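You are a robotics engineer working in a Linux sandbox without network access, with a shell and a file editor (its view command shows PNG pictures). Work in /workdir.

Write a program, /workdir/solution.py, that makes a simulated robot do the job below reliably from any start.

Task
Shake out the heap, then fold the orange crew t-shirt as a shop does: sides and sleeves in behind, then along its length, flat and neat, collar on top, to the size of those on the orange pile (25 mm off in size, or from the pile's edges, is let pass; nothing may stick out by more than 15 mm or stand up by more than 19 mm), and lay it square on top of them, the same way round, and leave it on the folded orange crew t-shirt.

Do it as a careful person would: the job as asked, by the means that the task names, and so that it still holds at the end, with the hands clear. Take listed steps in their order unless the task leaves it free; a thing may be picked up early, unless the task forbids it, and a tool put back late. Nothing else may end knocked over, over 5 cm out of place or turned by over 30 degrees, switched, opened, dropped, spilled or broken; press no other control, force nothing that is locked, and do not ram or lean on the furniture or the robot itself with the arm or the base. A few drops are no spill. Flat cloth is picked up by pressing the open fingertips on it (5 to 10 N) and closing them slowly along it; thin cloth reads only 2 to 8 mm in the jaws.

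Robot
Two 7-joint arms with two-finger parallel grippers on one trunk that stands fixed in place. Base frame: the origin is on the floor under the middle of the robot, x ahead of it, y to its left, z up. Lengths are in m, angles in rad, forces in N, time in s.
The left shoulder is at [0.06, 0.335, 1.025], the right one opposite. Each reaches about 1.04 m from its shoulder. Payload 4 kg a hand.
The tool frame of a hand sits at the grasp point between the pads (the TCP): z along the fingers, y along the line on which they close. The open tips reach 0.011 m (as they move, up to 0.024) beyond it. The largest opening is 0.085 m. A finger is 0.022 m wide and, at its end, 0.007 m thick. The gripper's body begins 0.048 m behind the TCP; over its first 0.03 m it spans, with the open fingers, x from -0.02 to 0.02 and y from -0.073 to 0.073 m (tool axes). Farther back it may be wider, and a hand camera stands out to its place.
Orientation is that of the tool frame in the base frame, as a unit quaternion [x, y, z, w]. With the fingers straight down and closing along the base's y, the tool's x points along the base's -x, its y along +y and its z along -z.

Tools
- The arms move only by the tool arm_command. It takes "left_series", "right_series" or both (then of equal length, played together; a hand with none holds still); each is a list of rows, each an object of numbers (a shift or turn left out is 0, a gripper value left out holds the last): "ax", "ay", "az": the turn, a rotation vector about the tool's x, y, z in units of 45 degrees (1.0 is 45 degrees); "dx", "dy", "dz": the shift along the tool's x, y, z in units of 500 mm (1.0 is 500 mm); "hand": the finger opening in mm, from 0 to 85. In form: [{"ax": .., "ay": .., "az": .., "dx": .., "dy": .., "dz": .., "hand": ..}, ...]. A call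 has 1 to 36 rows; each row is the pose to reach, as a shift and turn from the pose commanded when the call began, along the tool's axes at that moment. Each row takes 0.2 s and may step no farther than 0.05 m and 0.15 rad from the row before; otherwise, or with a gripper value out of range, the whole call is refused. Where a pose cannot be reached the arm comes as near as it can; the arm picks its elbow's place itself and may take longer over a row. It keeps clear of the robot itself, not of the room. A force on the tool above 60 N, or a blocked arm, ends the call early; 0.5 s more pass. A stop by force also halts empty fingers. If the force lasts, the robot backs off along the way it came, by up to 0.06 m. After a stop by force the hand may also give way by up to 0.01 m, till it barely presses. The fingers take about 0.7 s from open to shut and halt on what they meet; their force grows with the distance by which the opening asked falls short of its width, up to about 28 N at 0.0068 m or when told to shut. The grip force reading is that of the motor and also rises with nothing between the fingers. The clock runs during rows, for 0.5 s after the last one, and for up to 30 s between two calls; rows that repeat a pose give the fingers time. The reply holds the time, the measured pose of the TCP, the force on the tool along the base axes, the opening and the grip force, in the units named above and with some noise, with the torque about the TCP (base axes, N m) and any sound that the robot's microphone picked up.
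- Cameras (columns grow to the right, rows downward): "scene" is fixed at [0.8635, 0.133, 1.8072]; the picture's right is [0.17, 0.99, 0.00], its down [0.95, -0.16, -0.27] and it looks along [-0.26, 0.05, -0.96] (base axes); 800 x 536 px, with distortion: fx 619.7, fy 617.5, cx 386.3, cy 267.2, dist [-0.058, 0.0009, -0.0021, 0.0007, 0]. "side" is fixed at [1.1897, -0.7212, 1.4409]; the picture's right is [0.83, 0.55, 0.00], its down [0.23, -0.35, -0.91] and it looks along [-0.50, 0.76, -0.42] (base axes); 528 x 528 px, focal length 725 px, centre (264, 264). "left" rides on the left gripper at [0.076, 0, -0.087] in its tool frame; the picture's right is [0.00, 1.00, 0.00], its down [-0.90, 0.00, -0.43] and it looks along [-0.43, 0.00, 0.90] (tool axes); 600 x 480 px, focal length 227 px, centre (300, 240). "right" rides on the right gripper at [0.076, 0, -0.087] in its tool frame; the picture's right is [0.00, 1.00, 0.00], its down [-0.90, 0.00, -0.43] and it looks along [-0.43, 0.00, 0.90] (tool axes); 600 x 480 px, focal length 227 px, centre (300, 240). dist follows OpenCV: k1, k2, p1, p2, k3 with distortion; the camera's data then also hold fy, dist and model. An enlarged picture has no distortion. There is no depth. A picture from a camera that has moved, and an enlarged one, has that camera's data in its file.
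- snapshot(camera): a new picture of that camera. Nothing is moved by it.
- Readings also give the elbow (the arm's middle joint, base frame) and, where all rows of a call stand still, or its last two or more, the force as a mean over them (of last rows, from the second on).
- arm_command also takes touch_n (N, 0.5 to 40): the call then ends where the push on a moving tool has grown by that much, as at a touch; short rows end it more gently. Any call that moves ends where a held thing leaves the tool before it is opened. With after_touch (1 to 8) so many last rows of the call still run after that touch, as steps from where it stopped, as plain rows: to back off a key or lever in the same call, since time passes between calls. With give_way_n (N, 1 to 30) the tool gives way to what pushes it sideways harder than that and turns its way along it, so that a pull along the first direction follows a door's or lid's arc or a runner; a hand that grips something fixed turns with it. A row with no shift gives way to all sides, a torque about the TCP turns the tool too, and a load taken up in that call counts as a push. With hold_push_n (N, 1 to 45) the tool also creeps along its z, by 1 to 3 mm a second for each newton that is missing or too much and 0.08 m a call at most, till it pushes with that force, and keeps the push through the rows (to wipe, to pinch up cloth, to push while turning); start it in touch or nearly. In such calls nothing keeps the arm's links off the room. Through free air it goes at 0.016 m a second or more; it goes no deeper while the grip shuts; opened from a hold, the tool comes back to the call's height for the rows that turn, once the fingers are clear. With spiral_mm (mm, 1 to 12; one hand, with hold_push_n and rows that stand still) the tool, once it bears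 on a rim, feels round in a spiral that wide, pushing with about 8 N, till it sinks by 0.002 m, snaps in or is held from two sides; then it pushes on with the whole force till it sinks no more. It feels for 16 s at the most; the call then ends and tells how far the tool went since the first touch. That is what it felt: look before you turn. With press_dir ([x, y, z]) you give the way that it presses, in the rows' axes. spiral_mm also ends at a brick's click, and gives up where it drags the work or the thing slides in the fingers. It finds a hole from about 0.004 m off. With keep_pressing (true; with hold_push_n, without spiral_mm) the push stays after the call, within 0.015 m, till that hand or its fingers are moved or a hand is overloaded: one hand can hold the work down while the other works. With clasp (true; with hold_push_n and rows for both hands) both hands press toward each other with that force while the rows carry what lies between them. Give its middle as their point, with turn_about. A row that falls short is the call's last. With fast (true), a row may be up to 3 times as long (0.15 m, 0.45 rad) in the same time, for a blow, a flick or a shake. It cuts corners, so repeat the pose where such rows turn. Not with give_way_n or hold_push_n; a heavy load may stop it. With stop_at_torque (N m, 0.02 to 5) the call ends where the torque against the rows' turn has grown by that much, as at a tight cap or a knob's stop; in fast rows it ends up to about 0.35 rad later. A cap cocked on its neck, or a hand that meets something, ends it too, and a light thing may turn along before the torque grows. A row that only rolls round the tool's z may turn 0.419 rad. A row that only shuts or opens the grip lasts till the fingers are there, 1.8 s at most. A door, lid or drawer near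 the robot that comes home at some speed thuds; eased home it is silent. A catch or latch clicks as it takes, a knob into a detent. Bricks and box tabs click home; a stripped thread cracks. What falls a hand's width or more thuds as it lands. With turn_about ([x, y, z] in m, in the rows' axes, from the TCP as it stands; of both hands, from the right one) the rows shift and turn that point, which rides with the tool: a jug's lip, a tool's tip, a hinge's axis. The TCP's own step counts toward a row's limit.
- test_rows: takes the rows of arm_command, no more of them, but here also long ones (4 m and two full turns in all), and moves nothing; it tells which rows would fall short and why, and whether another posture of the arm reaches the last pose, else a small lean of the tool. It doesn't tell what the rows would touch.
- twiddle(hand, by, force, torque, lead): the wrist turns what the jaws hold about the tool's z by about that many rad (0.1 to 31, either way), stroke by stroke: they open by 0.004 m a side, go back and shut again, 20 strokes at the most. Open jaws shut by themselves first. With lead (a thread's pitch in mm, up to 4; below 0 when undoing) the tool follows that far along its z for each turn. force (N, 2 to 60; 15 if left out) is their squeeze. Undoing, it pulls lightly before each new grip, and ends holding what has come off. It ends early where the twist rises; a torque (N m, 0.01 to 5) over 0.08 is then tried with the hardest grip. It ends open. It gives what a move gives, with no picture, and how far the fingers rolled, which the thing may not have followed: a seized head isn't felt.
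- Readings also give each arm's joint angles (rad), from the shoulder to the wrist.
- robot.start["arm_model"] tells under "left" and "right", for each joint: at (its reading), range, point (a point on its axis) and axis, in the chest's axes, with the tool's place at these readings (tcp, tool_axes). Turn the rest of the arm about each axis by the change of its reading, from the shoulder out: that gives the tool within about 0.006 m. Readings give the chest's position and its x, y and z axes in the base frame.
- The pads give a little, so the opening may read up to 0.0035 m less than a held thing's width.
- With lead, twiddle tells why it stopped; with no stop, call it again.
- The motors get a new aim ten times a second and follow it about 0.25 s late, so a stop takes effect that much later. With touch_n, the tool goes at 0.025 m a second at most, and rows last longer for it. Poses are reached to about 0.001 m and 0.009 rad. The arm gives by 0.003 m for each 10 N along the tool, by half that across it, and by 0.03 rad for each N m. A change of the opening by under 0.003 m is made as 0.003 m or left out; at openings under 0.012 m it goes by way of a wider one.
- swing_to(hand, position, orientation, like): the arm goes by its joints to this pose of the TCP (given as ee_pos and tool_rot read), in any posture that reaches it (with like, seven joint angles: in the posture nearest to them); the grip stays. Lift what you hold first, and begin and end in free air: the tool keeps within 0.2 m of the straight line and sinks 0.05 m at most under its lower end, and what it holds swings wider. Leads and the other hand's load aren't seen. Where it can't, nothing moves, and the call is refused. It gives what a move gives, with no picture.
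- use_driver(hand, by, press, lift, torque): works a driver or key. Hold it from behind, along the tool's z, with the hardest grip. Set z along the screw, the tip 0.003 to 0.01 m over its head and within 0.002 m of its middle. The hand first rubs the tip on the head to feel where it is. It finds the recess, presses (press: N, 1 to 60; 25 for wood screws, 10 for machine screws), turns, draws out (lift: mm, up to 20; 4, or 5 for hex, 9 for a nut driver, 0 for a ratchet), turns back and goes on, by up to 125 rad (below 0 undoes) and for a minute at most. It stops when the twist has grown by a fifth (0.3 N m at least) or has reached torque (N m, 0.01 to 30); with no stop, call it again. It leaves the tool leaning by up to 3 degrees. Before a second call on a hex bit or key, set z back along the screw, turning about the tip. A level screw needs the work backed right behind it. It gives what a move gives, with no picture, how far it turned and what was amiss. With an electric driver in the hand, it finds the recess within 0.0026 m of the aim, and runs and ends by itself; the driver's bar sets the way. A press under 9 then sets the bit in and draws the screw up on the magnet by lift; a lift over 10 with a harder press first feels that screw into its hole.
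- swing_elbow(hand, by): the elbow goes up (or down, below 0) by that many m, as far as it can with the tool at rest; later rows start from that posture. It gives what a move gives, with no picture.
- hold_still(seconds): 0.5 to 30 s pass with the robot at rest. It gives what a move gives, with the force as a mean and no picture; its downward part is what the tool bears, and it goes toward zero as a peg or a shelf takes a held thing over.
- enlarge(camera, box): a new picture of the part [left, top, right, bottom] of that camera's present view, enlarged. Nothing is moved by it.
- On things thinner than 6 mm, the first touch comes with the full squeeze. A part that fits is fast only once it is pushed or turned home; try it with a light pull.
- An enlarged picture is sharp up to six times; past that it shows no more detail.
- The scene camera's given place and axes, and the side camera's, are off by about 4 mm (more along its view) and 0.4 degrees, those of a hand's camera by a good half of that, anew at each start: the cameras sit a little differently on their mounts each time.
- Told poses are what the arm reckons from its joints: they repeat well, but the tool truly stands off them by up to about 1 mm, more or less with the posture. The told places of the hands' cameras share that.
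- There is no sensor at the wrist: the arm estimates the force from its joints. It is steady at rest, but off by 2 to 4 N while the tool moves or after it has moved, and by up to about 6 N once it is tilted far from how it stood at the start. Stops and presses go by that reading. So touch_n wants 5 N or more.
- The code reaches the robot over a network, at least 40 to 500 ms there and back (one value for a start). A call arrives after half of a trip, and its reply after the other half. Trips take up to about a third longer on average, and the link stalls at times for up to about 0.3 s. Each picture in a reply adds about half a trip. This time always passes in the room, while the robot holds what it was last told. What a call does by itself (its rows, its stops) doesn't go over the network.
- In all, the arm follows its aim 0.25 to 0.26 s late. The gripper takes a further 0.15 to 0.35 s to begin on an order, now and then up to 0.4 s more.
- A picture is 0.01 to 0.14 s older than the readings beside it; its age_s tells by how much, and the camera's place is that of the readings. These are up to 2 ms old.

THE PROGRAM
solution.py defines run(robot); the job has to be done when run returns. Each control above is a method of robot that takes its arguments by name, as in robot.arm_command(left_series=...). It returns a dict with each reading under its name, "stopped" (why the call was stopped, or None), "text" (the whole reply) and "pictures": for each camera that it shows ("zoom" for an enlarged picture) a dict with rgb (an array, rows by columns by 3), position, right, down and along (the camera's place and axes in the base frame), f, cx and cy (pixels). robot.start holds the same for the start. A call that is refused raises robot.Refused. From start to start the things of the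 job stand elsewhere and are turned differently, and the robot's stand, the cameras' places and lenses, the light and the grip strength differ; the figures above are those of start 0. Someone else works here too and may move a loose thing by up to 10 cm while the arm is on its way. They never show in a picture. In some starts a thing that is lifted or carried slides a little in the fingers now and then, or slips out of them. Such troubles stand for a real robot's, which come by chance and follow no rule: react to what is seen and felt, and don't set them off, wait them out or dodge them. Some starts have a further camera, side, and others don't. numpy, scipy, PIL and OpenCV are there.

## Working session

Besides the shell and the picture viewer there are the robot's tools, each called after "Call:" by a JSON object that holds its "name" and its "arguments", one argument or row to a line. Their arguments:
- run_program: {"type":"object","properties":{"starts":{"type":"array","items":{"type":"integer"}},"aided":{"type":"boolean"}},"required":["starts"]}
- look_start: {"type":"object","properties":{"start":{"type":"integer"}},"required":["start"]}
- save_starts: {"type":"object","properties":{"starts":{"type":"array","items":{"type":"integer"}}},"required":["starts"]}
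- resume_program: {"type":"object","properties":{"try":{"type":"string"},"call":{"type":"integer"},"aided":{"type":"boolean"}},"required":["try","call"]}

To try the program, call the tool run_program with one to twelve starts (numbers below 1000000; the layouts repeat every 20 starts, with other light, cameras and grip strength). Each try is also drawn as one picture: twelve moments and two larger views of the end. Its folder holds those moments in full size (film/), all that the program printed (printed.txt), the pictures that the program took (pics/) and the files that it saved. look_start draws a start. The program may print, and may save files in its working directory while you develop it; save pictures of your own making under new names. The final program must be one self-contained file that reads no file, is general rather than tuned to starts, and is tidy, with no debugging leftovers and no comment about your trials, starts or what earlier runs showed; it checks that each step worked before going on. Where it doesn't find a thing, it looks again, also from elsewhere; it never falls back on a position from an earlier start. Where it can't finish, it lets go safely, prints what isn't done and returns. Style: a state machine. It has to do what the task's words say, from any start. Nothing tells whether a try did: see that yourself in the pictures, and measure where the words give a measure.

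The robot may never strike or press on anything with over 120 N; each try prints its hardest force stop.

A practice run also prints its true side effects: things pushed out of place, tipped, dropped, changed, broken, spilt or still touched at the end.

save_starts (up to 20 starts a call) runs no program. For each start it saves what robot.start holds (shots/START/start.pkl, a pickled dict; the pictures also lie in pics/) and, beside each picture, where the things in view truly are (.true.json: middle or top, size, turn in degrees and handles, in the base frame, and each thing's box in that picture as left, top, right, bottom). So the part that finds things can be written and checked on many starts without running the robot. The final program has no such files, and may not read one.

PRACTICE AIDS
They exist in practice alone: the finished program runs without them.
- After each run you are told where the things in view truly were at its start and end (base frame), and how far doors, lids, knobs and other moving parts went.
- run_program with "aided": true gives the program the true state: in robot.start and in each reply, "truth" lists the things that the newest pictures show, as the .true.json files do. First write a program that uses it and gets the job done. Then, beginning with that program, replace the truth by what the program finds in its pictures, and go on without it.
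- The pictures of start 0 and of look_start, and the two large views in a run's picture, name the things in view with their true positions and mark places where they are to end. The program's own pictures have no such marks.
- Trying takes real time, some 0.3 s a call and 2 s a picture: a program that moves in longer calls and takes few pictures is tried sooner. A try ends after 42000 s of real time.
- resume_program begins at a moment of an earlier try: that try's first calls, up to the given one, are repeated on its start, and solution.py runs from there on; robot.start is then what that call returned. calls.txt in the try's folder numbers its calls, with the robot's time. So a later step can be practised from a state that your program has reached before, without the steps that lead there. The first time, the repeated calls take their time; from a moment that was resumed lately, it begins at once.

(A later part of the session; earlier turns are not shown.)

```bash
cd /workdir && python3 - <<'E'
import difflib
def L(s):
    return [l.split() for l in open(f'runs/015_start{s}/calls.txt')]
ref=L(6066)
for s in (6088,6157):
    c=L(s)
    sm=difflib.SequenceMatcher(None,[x[3] for x in ref],[x[3] for x in c],autojunk=False)
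    print(s)
    for op in sm.get_opcodes():
        if op[0]!='equal':
            print('  ',op,[(x[0],x[1],x[3]) for x in c[op[3]:op[4]]])
E
sed -n 286,334p solution.py; sed -n 816,850p solution.py; sed -n 921,1062p solution.py; ls runs/015_start6088/pics | grep png | tr '\n' ' '; echo; ls runs/015_start6066/pics | grep png | tr '\n' ' '; echo; ls runs/015_start6157/pics | grep png | tr '\n' ' '
```

```text
6088
   ('insert', 97, 97, 97, 106) [('98', '217.2', 'snapshot'), ('99', '217.3', 'snapshot'), ('100', '220.9', 'arm_command'), ('101', '221.0', 'snapshot'), ('102', '221.3', 'snapshot'), ('103', '222.8', 'arm_command'), ('104', '226.0', 'arm_command'), ('105', '227.0', 'arm_command'), ('106', '230.0', 'arm_command')]
6157
   ('insert', 74, 74, 74, 84) [('75', '162.5', 'swing_to'), ('76', '162.6', 'snapshot'), ('77', '162.8', 'snapshot'), ('78', '166.7', 'arm_command'), ('79', '166.8', 'snapshot'), ('80', '167.0', 'snapshot'), ('81', '168.8', 'arm_command'), ('82', '171.6', 'arm_command'), ('83', '173.3', 'arm_command'), ('84', '178.4', 'arm_command')]
            elif early:
                done = min(done + 1, count - 1)
            paths = {hand: path[done:] for hand, path in paths.items()}
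        raise Trouble("a hand did not get to its place")

    def _check_grips(self):
        empty = {hand for hand in self.holding if self.gap(hand) < EMPTY_GAP}
        self.holding -= empty
        if empty:
            raise Slipped("no cloth in the %s hand" % " and the ".join(sorted(empty)))

    def swing(self, hand, tip):
        """Brings an empty hand to a place for looking down, with the elbow up."""
        pose = Via(tip, aim(0, 0.35))
        self.readings = self.robot.swing_to(
            hand=hand, position=tcp_of(pose).tolist(), orientation=pose.turn.as_quat().tolist(),
            like=[-SIDE[hand] * bearing(hand, tip), 0.1, 0, 1.0, 0, 1.65, 0])

    def contorted(self, hand):
        joints = self.readings[hand + "_joint angles"]
        return joints[1] < 0 or abs(joints[2]) > 0.55 or abs(joints[4]) > 0.9

    def pinch(self, openings, rows, slides=None):
        """Presses the open fingertips on the cloth for so many rows, shuts them along it and tries the hold.

        A hand with a slide moves by it while it shuts, so that one of its fingers stays in place.
        Gives the height of the surface that was felt.
        """
        paths = {}
        for hand, opening in openings.items():
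            tip, turn = self.tip(hand), self.turn(hand)
            paths[hand] = [Via(tip, turn, opening)] * rows
            if slides:
                paths[hand] += [Via(tip + share * raised(slides[hand], 0), turn, opening + share * (0.014 - opening))
                                for share in (1 / 3, 2 / 3, 1)]
            paths[hand].append(paths[hand][-1]._replace(grip=0.0))
        down = unit(np.mean([self.turn(hand).inv().apply(-UP) for hand in openings], axis=0))
        self.play(paths, hold_push_n=8, press_dir=down.tolist())
        surface = min(self.tip(hand)[2] - fingertip_drop(self.turn(hand), 0) for hand in openings) - 0.002
        self.holding |= set(openings)
        self.move({hand: [Via(self.tip(hand) + 0.022 * UP, grip=0.0)] for hand in openings})
        return surface

    def holds_all_layers(self):
        """Whether both hands hold the whole thickness of a fold, once their fingers have settled."""
        if min(self.readings[hand + "_grasp_force"] for hand in HANDS) < 15:
            self.move({hand: [Via(grip=0.0), Via()] for hand in HANDS})
        return min(map(self.gap, HANDS)) > ALL_LAYERS_GAP

    def grasp(self, plan, all_layers=False):
        """Pinches at the spots that the plan gives for the last look. Looks and tries again if need be."""
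        lookers = [hand for hand in HANDS if hand not in self.arms.holding]
        deeper, wary = 0.0, True
        for _ in range(4):
            spots = plan(deeper)
            low = {hand: self.table(spot.place, fingertip_drop(spot.turn, spot.opening))
                   for hand, spot in spots.items()}
            above = {hand: Via(low[hand] - 0.07 * spot.turn.apply(UP) + 0.04 * UP, spot.turn, spot.opening)
                     for hand, spot in spots.items()}
            self.arms.move({hand: [above.get(hand) or self.aside(hand)] for hand in lookers}, 0.11)
            shifts = {hand: displacement(self.scene.shirt, self.scene.view(self.arms.picture(hand)), spot.place, 0.05)
                      for hand, spot in spots.items()}
            if wary and any(shift is None for shift in shifts.values()):
                wary = False
                self.look(lookers)
                continue
            for hand, shift in shifts.items():
                if shift is not None:
                    low[hand][:2] += shift
            self.arms.move({hand: [Via(low[hand] + 0.025 * UP), Via(low[hand] + 0.001 * UP, pace=0.012)]
                            for hand in spots})
            openings = {hand: spot.opening for hand, spot in spots.items()}
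            slides = {hand: spot.slide for hand, spot in spots.items() if spot.slide is not None}
            try:
                self.scene.felt(self.arms.pinch(openings, 2 if self.scene.touches else 6, slides))
                if not all_layers or deeper > 0.01 or self.arms.holds_all_layers():
                    return spots
            except Slipped:
                if not self.arms.holding >= set(HANDS) - set(lookers):
                    raise
            deeper += 0.007
            self.look(lookers, {hand: [self.lifted(hand)] for hand in spots})
        raise Trouble("the cloth would not be pinched")

    def begin(self):
        """Finds the table, the pile and the shirt. After a failure it looks from elsewhere."""
        shift = OTHER_VIEWS[self.troubles % len(OTHER_VIEWS)] if self.troubles else 0.0
        for hand in reversed(HANDS):
            self.arms.swing(hand, LOOKOUT[hand] + shift)
        pictures = [self.arms.picture("left")]
        self.arms.move({"left": [Via(self.arms.tip("left") + (0, 0.3, 0))]}, 0.1)
        pictures.append(self.arms.picture("left"))
        self.scene = Scene(pictures)
        self.length, self.width = self.scene.pile.length + 0.012, self.scene.pile.width + 0.007
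        self.look()
        return self.survey

    def survey(self):
        """Decides from the last look how to go on."""
        shirt = self.scene.shirt
        hem = find_hem(shirt) if self.shaken else None
        if hem is None or self.spreads >= 3:
            return self.pick
        flat = lies_flat(shirt, hem)
        if shirt.shows_print() and (flat or self.spreads):
            self.picker, self.wanted = "right", self.sleeve_tip(hem, "left")
            return self.pick
        place = (self.scene.near_edge + HEM_FROM_EDGE, self.scene.lane())
        if flat and abs(hem.heading) < 0.12 and np.all(np.abs(hem.origin - place) < (0.035, 0.05)):
            return self.fold_sides
        return self.take_hem

    def pick(self):
        """Pinches a point of the heap that sticks out. After a failure the other hand tries."""
        if self.arms.time() > LAST_PICK:
            return self.give_up
        picker, wanted = self.picker, self.wanted
        self.picker, self.wanted = OTHER[picker], None
        self.trails = self.spreads = 0

        def plan(deeper):
            views = list(self.scene.views.values())
            tips = protruding_tips(self.scene.find_shirt(views) or self.scene.shirt, views)
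            if wanted is not None:
                tips = tips[np.argsort(np.linalg.norm(tips - wanted, axis=1))]
            for tip in tips[self.scene.clear_of_edges(tips)]:
                for hand in (picker, OTHER[picker]):
                    if self.can_pinch(hand, self.scene.shirt.inside(tip, 0.014 + deeper)):
                        return {hand: self.corner_spot(hand, tip, 0.014 + deeper)}
            raise Missing("no edge of the shirt lies free on the table")

        try:
            self.grasp(plan)
        except Missing:
            return self.take_off
        self.picker = "right"
        return self.trail

    def trail(self):
        """Shakes the shirt out by one hand, trails its lowest point on the table and pinches that."""
        self.trails += 1
        (hand,) = self.arms.holding
        free, side, lane = OTHER[hand], SIDE[hand], self.scene.lane()
        high = Via(self.table((0.66, lane + 0.12), 0.88), aim(-0.4 * side, 0.9))
        self.arms.move({hand: [self.lifted(hand, 0.06), high], free: [Via(), self.aside(free)]}, 0.12)
        self.arms.shake(2)
        self.trailer, self.shaken = hand, True
        self.undone = "the shirt is not folded or laid on the pile"
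        if not any(self.lay_tail(hand, lower) for lower in (0.0, 0.28)):
            raise Trouble("the shirt's lowest point does not lie on the table")
        self.grasp(self.outermost(free, (0, -side), 0.012))
        return self.span

    def span(self):
        """Stretches the shirt along its diagonal and lays it down, so that the free sleeve points away."""
        self.hold_up(min(self.arms.spread(), 0.7), 0.66, self.scene.lane() - 0.05, 0.6)
        length = self.arms.pull_taut(DIAGONAL)
        if length < 0.9 * DIAGONAL and self.trails < 3:
            self.drop_first_corner()
            return self.trail
        self.arms.shake(1)
        spread = length - 0.03
        self.lay_toward_robot(0.5, 0.88, self.scene.near_edge + 0.03, spread, self.middle_for(spread))
        return self.exchange

    def exchange(self):
        """Exchanges the second corner for the one that points away."""
        keeper, free = self.trailer, OTHER[self.trailer]
        self.look([free], {free: [self.lifted(free)]})
        try:
            self.grasp(self.outermost(free, (1, 0), 0.016))
        except OutOfReach:
            self.wanted = self.scene.shirt.farthest((1, 0))
            self.look(HANDS, {keeper: [self.lifted(keeper)]})
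            return self.pick
        return self.hang

    def hang(self):
        """Tells from the taut length what the hands hold. From both sleeves it lays the body down."""
        self.hold_up(min(self.arms.spread(), 0.62), 0.74, self.middle_for(SLEEVE_SPAN), 0.6)
        length = self.arms.pull_taut(SLEEVE_SPAN)
        if abs(length - BODY_WIDTH) < 0.06:
            self.spreads += 1
            return self.draw_flat
        if not SLEEVE_SPAN - 0.058 < length < SLEEVE_SPAN + 0.044 and self.trails < 3:
            self.drop_first_corner()
            return self.trail
        self.arms.shake(2)
        spread = length - 0.016
        self.lay_toward_robot(SLEEVE_FROM_HEM, 0.95, 0.47, spread, self.middle_for(spread))
        self.look(HANDS, {hand: [self.lifted(hand)] for hand in HANDS})
        return self.survey

    def take_hem(self):
        """Pinches both corners of the hem."""
        def plan(deeper):
            shirt = self.scene.shirt
            hem = find_hem(shirt)
            if hem is None:
                raise Trouble("the hem is not in view")
            at_hem = hem.of(shirt.outline)[0] > -0.15
            corners = sorted((shirt.farthest(hem.along + side * hem.across, at_hem) for side in (1, -1)),
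                             key=lambda corner: -corner[1])
            return {hand: self.corner_spot(hand, corner, 0.019 + deeper, 0.0) for hand, corner in zip(HANDS, corners)}

        self.spreads += 1
        try:
            self.grasp(plan)
        except OutOfReach:
            return self.pick
        return self.draw_flat

    def draw_flat(self):
        """Shakes the shirt by its hem and draws it flat over the table's near edge."""
        edge, lane = self.scene.near_edge, self.scene.lane()
        self.hold_up(min(self.arms.spread(), BODY_WIDTH - 0.06), 0.76, lane, 0.7)
        spread = self.arms.pull_taut(BODY_WIDTH - 0.015) - 0.014
        self.arms.shake(2)
        end = edge + HEM_FROM_EDGE - 0.02
        self.draw([(edge - 0.04, 0.72, 0.3, 0.08), (edge - 0.03, 0.35, 0.1, 0.1), (edge + 0.1, 0.12, 0.1, 0.07),
                   (end - 0.12, 0.06, 0.6, 0.06), (end, 0.022, 0.9, 0.04)], spread, lane)
        self.look(HANDS, {hand: [Via(self.arms.tip(hand) + (-0.02, 0, 0.08))] for hand in HANDS})
        return self.survey

    # ------------------------------------------------------------ states: folding

000_left.png 000_right.png 000_scene.png 000_side.png 005_left.png 007_left.png 010_left.png 011_right.png 013_right.png 023_left.png 025_left.png 038_left.png 041_left.png 055_left.png 056_right.png 058_left.png 059_right.png 072_left.png 073_right.png 076_left.png 077_right.png 084_left.png 085_right.png 088_right.png 089_left.png 096_left.png 097_right.png 100_left.png 101_right.png 111_left.png 112_right.png 114_zoom.png 117_left.png 118_right.png 124_left.png 125_right.png 127_left.png 128_right.png 141_zoom.png 143_zoom.png 
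000_left.png 000_right.png 000_scene.png 000_side.png 005_left.png 007_left.png 010_left.png 011_right.png 013_right.png 023_left.png 025_left.png 038_left.png 041_left.png 054_left.png 055_right.png 058_left.png 059_right.png 072_left.png 073_right.png 076_left.png 077_right.png 084_left.png 085_right.png 087_right.png 088_left.png 096_left.png 097_right.png 099_left.png 100_right.png 111_left.png 112_right.png 114_zoom.png 116_left.png 117_right.png 130_zoom.png 132_zoom.png 
000_left.png 000_right.png 000_scene.png 000_side.png 005_left.png 007_left.png 009_left.png 010_right.png 013_right.png 022_left.png 025_left.png 038_left.png 041_left.png 054_left.png 055_right.png 058_left.png 059_right.png 072_left.png 073_right.png 076_left.png 077_right.png 084_left.png 085_right.png 088_right.png 089_left.png 097_left.png 098_right.png 101_left.png 102_right.png 108_left.png 109_right.png 111_left.png 112_right.png 122_left.png 123_right.png 125_zoom.png 128_left.png 129_right.png 142_zoom.png 144_zoom.png 
```

View /workdir/runs/015_start6088/film.png

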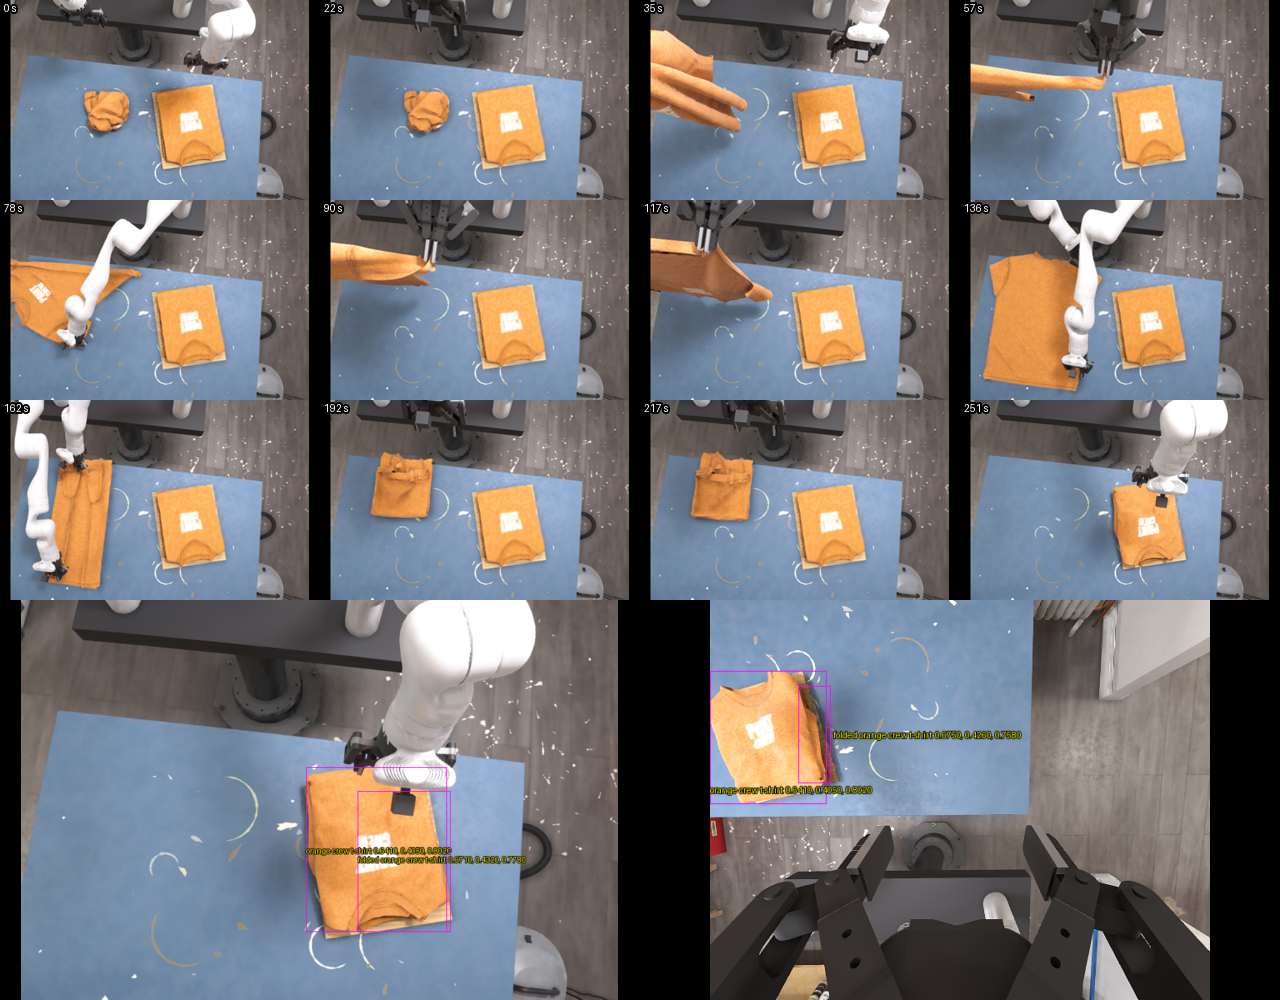

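View /workdir/runs/015_start6157/film.png

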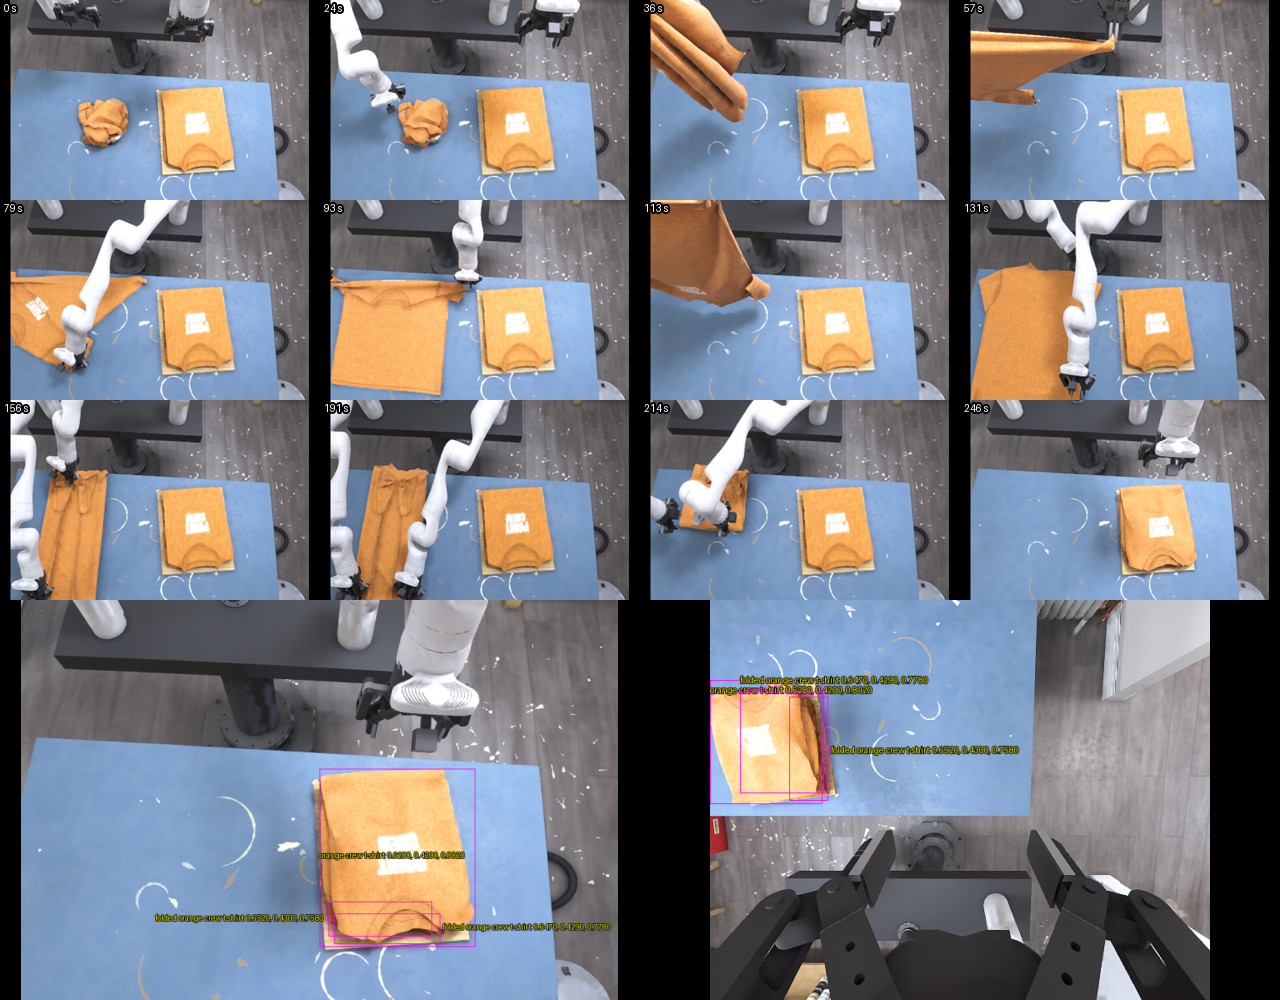

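```bash
cd /workdir && cat dev/final.py; python3 dev/final.py view/chk 'runs/015_start6088' ; ls -t view | head -3; cat runs/015_start6088/pics/127_left.json | head -c 1500; ls runs/015_start6088/pics | grep true | tail; ls runs/015_start6088/film
```

```text
"""final.py out RUNGLOBS : end state in the pile's true frame; outline from both final zooms"""
import sys,glob,re,cv2,numpy as np,json,os
sys.path.insert(0,'/workdir/dev'); from cam import *; from hmap import sweep
def pile_of(d):
    k=int(d.split('start')[-1])%20
    f=sorted(glob.glob('/workdir/shots/%d/pics/*scene.true.json'%k)+glob.glob('/workdir/shots/%d/*scene.true.json'%k))[0]
    t=json.load(open(f)); t=t if isinstance(t,list) else next(v for v in t.values() if isinstance(v,list))
    p=next(x for x in t if x['name']=='orange pile'); return np.array(p['top'][:2]),np.radians(p['yaw']+90)
def measure(d,pair=None):
    c,h=pile_of(d); al=np.array([np.cos(h),np.sin(h)]); ac=np.array([-al[1],al[0]])
    fs=pair or sorted(glob.glob(d+'/pics/*zoom.png'))[-2:]; ps=[load(f) for f in fs]
    A,B=np.meshgrid(np.arange(0.23,-0.23,-0.001),np.arange(0.2,-0.2,-0.001),indexing='ij'); XY=c+A[...,None]*al+B[...,None]*ac
    ims=[cv2.remap(p['rgb'],*project(p,np.dstack([XY,np.full_like(A,0.8)])).astype(np.float32).transpose(2,0,1).copy(),cv2.INTER_LINEAR) for p in ps]
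    M=[]
    for im in ims:
        r,g,b=cv2.split(cv2.GaussianBlur(im.astype(np.float32),(0,0),1)); w=(r-b)/(r+b+1); w0=np.median(w[150:300,80:120]); hue=(g-b)/np.maximum(r-b,1); h0=np.median(hue[150:300,80:120])
        m=(w>0.55*w0)&(hue<h0+0.16); m=cv2.morphologyEx(m.astype(np.uint8),cv2.MORPH_OPEN,np.ones((5,5))); 
        from scipy import ndimage as nd
        l,n=nd.label(m); M.append(nd.binary_fill_holes(l==np.argmax(np.bincount(l.ravel())[1:])+1))
    m=M[0]&M[1]; st=[0.13,0.08,0.03,-0.03,-0.08,-0.13,-0.165]
    rows=[int(round((0.23-s)*1000)) for s in st]; Ls=[B[r][m[r]].max() if m[r].any() else np.nan for r in rows]; Rs=[B[r][m[r]].min() if m[r].any() else np.nan for r in rows]
    cols=[200-int(s*1000) for s in (0.11,0,-0.11)]; near=[A[:,k][m[:,k]].min() for k in cols]
    f=lambda v:' '.join('%4d'%round(x*1000) if np.isfinite(x) else '   -' for x in v)
    txt='%s L %s | R %s | near %s far %4d | size %3d x %3d'%(d.split('start')[-1],f(Ls),f(Rs),f(near),A[m].max()*1000,(B[m].max()-B[m].min())*1000,(A[m].max()-A[m].min())*1000)
    o=((ims[0].astype(int)+ims[1])//2).astype(np.uint8)[...,::-1].copy(); cv2.rectangle(o,(50,45),(350,415),(0,255,0),1); cv2.rectangle(o,(35,30),(365,430),(0,0,255),1); cv2.putText(o,d.split('start')[-1],(3,14),0,0.5,(0,255,255),1)
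    return txt,o
if __name__=='__main__':
    ims=[]
    for d in [x for g in sys.argv[2].split(',') for x in sorted(glob.glob(g))]:
        try: t,o=measure(d)
        except Exception as e: print(d,repr(e)); continue
        print(t); ims.append(o)
    n=min(len(ims),4); ims+=[np.zeros_like(ims[0])]*(-len(ims)%n); cv2.imwrite(sys.argv[1],np.vstack([np.hstack(ims[i:i+n]) for i in range(0,len(ims),n)]))
6088 L  140  142  140  136  135  136  136 | R -147 -153 -157 -158 -152 -148 -146 | near -195 -201 -205 far  172 | size 304 x 379
b.png
c.png
a.png
{"position": [0.6822, -0.0849, 0.9635], "right": [-0.9988, -0.0455, -0.0158], "down": [-0.0479, 0.9055, 0.4217], "along": [-0.0049, 0.422, -0.9066], "f": 226.8, "cx": 300.0, "cy": 240.0, "age_s": 0.035}00_0s.png
01_22s.png
02_35s.png
03_57s.png
04_78s.png
05_90s.png
06_117s.png
07_136s.png
08_162s.png
09_192s.png
10_217s.png
11_251s.pngTraceback (most recent call last):
  File "/workdir/dev/final.py", line 33, in <module>
    n=min(len(ims),4); ims+=[np.zeros_like(ims[0])]*(-len(ims)%n); cv2.imwrite(sys.argv[1],np.vstack([np.hstack(ims[i:i+n]) for i in range(0,len(ims),n)]))
                                                                   ~~~~~~~~~~~^^^^^^^^^^^^^^^^^^^^^^^^^^^^^^^^^^^^^^^^^^^^^^^^^^^^^^^^^^^^^^^^^^^^^^^^^^^^^
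cv2.error: OpenCV(4.12.0) /io/opencv/modules/imgcodecs/src/loadsave.cpp:1051: error: (-2:Unspecified error) could not find a writer for the specified extension in function 'imwrite_'
```

```bash
cd /workdir && python3 dev/final.py view/chk.png 'runs/015*'; python3 - <<'E'
import json,glob
for k in (8,17):
    f=sorted(glob.glob('/workdir/shots/%d/pics/*scene.true.json'%k)+glob.glob('/workdir/shots/%d/*scene.true.json'%k))[0]
    print(k,open(f).read()[:1500]);print()
E
```

```text
6000 L  161  158  168  150  144  138  134 | R -125 -126 -133 -128 -127 -127 -131 | near -176 -182 -181 far  177 | size 301 x 362
6022 L  152  151  148  142  139  134  135 | R -149 -153 -151 -147 -144 -144 -145 | near -180 -178 -175 far  191 | size 306 x 373
6044 L  155  155  152  144  140  136  137 | R -138 -141 -146 -139 -135 -132 -132 | near -188 -189 -181 far  193 | size 302 x 383
6066 L  152  150  146  140  138  137  137 | R -128 -139 -142 -143 -145 -146 -148 | near -180 -181 -179 far  183 | size 300 x 366
6088 L  140  142  140  136  135  136  136 | R -147 -153 -157 -158 -152 -148 -146 | near -195 -201 -205 far  172 | size 304 x 379
6111 L  155  156  154  148  146  144  141 | R -155 -159 -159 -155 -149 -143 -147 | near -175 -178 -174 far  195 | size 316 x 374
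6134 L  149  150  145  139  138  134  134 | R -141 -144 -144 -141 -141 -137 -139 | near -173 -181 -172 far  190 | size 294 x 372
6157 L  155  152  151  147  145  143  138 | R -128 -139 -142 -139 -138 -135 -140 | near -181 -185 -183 far  180 | size 299 x 367
6178 L  145  152  149  143  139  138  136 | R -137 -148 -145 -144 -144 -140 -142 | near -178 -181 -173 far  190 | size 300 x 372
6196 L  143  144  143  138  134  131  131 | R -142 -147 -147 -144 -142 -139 -142 | near -178 -183 -179 far  179 | size 292 x 367
6207 L  151  155  157  147  145  140  141 | R -131 -133 -137 -136 -133 -138 -139 | near -185 -182 -173 far  191 | size 302 x 377
6235 L  164  166  162  154  146  140  143 | R -130 -134 -141 -135 -134 -139 -134 | near -180 -180 -172 far  204 | size 307 x 384
8 {"time_s": 0.0, "things": [{"name": "orange pile", "top": [0.673, 0.426, 0.785], "size": [0.3, 0.37], "yaw": -75.0}, {"name": "orange crew t-shirt", "centre": [0.644, 0.025, 0.781], "corners": [[0.747, -0.046, 0.749], [0.709, 0.11, 0.798], [0.544, 0.089, 0.748], [0.568, -0.105, 0.749]], "top_z": 0.871, "own_corners": [[0.549, 0.012, 0.749], [0.652, 0.047, 0.741], [0.558, -0.082, 0.748], [0.569, 0.089, 0.741]], "lies_open": 0.12, "neck": [0.75, -0.01, 0.744], "box": [228, 260, 357, 378]}, {"name": "folded orange crew t-shirt", "centre": [0.671, 0.432, 0.778], "size": [0.286, 0.372, 0.02], "yaw": -74.0, "tilt": 0, "foot_top_z": [0.769, 0.788], "box": [425, 221, 634, 443]}, {"name": "folded orange crew t-shirt", "centre": [0.675, 0.426, 0.758], "size": [0.286, 0.372, 0.02], "yaw": -77.0, "tilt": 0, "foot_top_z": [0.745, 0.771], "box": [424, 239, 596, 441]}, {"name": "shirt board", "centre": [0.673, 0.426, 0.744], "size": [0.31, 0.38, 0.009], "yaw": -75.0, "tilt": 0, "foot_top_z": [0.74, 0.749], "box": [411, 218,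 642, 463]}]}

17 {"time_s": 0.0, "things": [{"name": "orange pile", "top": [0.648, 0.423, 0.785], "size": [0.3, 0.37], "yaw": -83.0}, {"name": "orange crew t-shirt", "centre": [0.644, 0.025, 0.781], "corners": [[0.747, -0.046, 0.749], [0.709, 0.11, 0.798], [0.544, 0.089, 0.748], [0.568, -0.105, 0.749]], "top_z": 0.871, "own_corners": [[0.549, 0.012, 0.749], [0.652, 0.047, 0.741], [0.558, -0.082, 0.748], [0.569, 0.089, 0.741]], "lies_open": 0.12, "neck": [0.75, -0.01, 0.744], "box": [211, 263, 351, 391]}, {"name": "folded orange crew t-shirt", "centre": [0.647, 0.429, 0.778], "size": [0.286, 0.372, 0.02], "yaw": -82.0, "tilt": 0, "foot_top_z": [0.769, 0.788], "box": [445, 235, 638, 468]}, {"name": "folded orange crew t-shirt", "centre": [0.652, 0.43, 0.758], "size": [0.286, 0.372, 0.02], "yaw": -84.0, "tilt": 0, "foot_top_z": [0.745, 0.771], "box": [444, 236, 587, 461]}, {"name": "shirt board", "centre": [0.648, 0.423, 0.744], "size": [0.31, 0.38, 0.009], "yaw": -83.0, "tilt": 0, "foot_top_z": [0.74, 0.749], "box": [430, 233, 639, 474]}]}
```

View /workdir/view/chk.png

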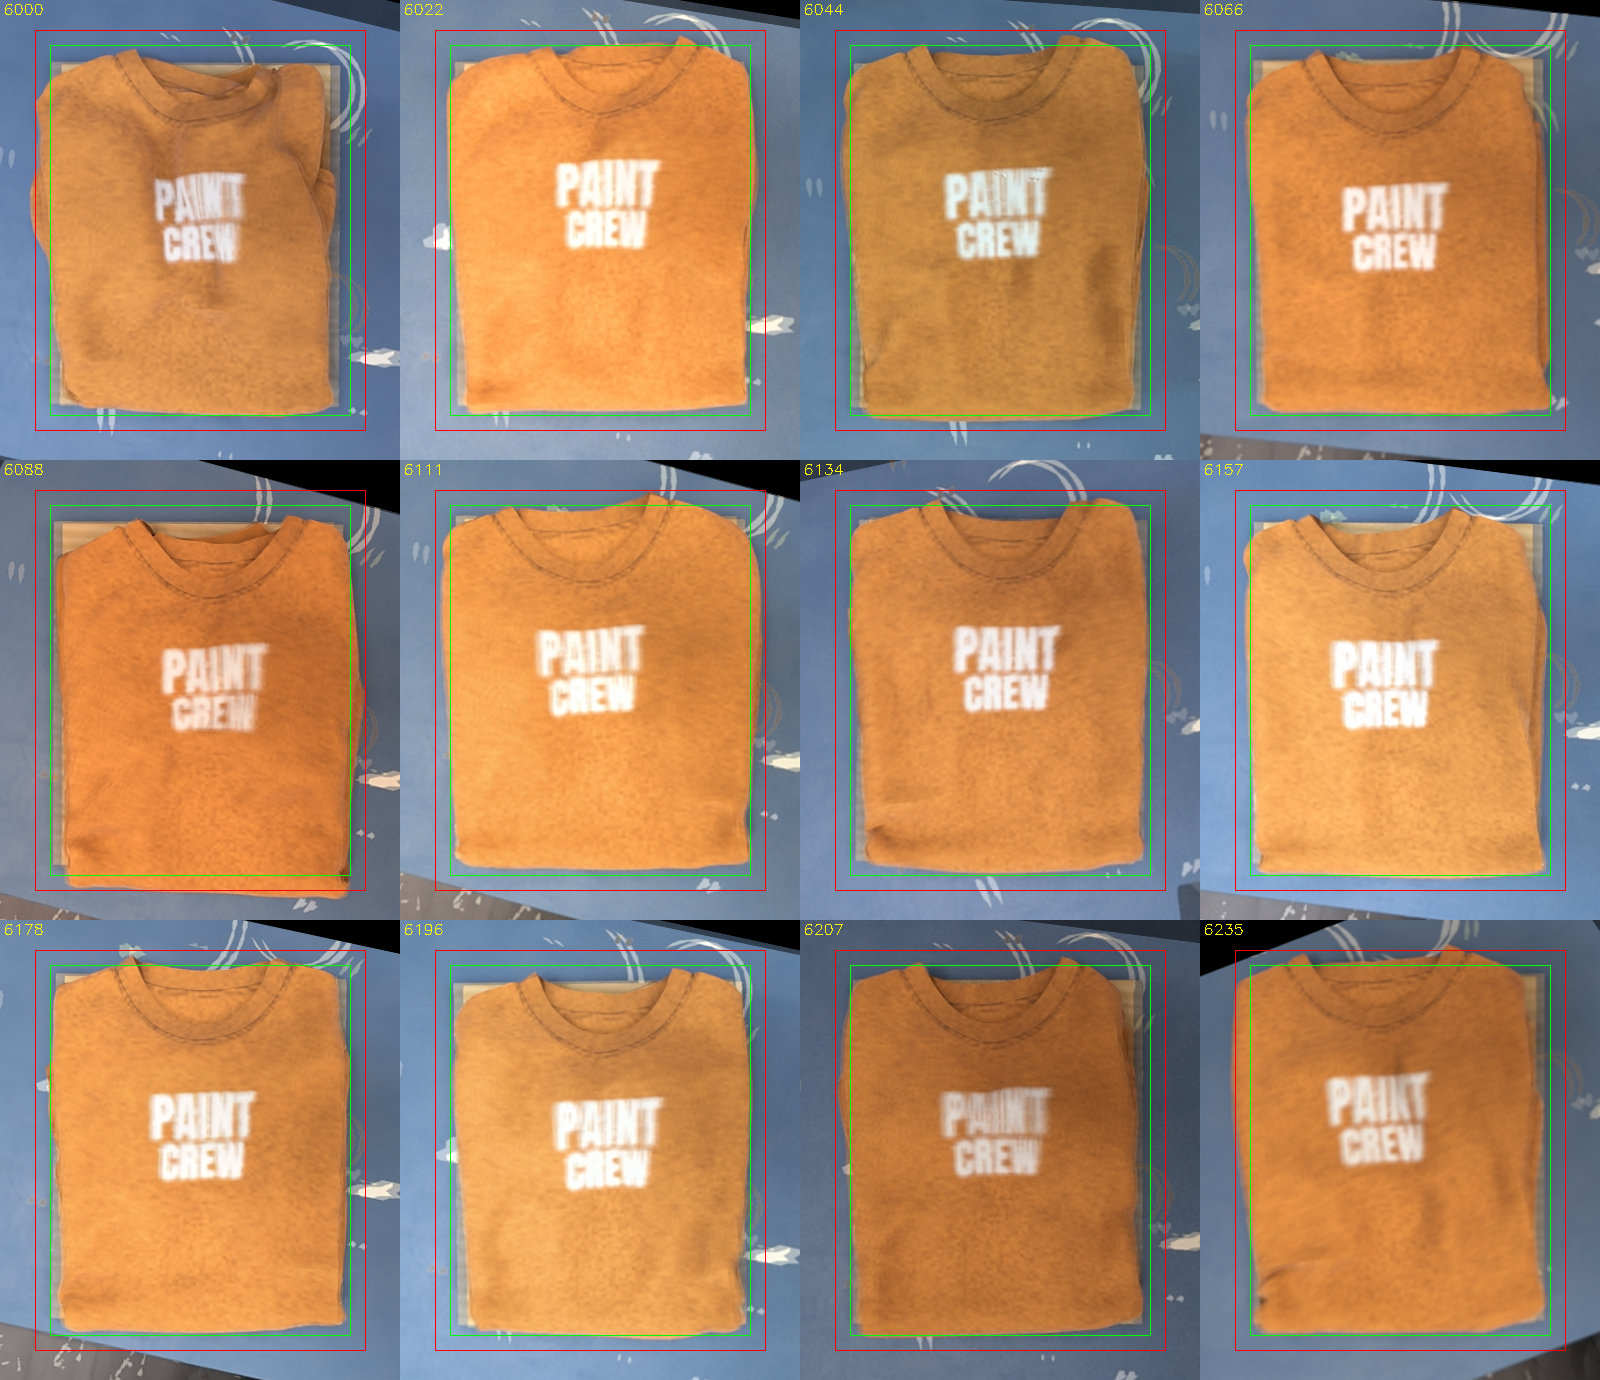

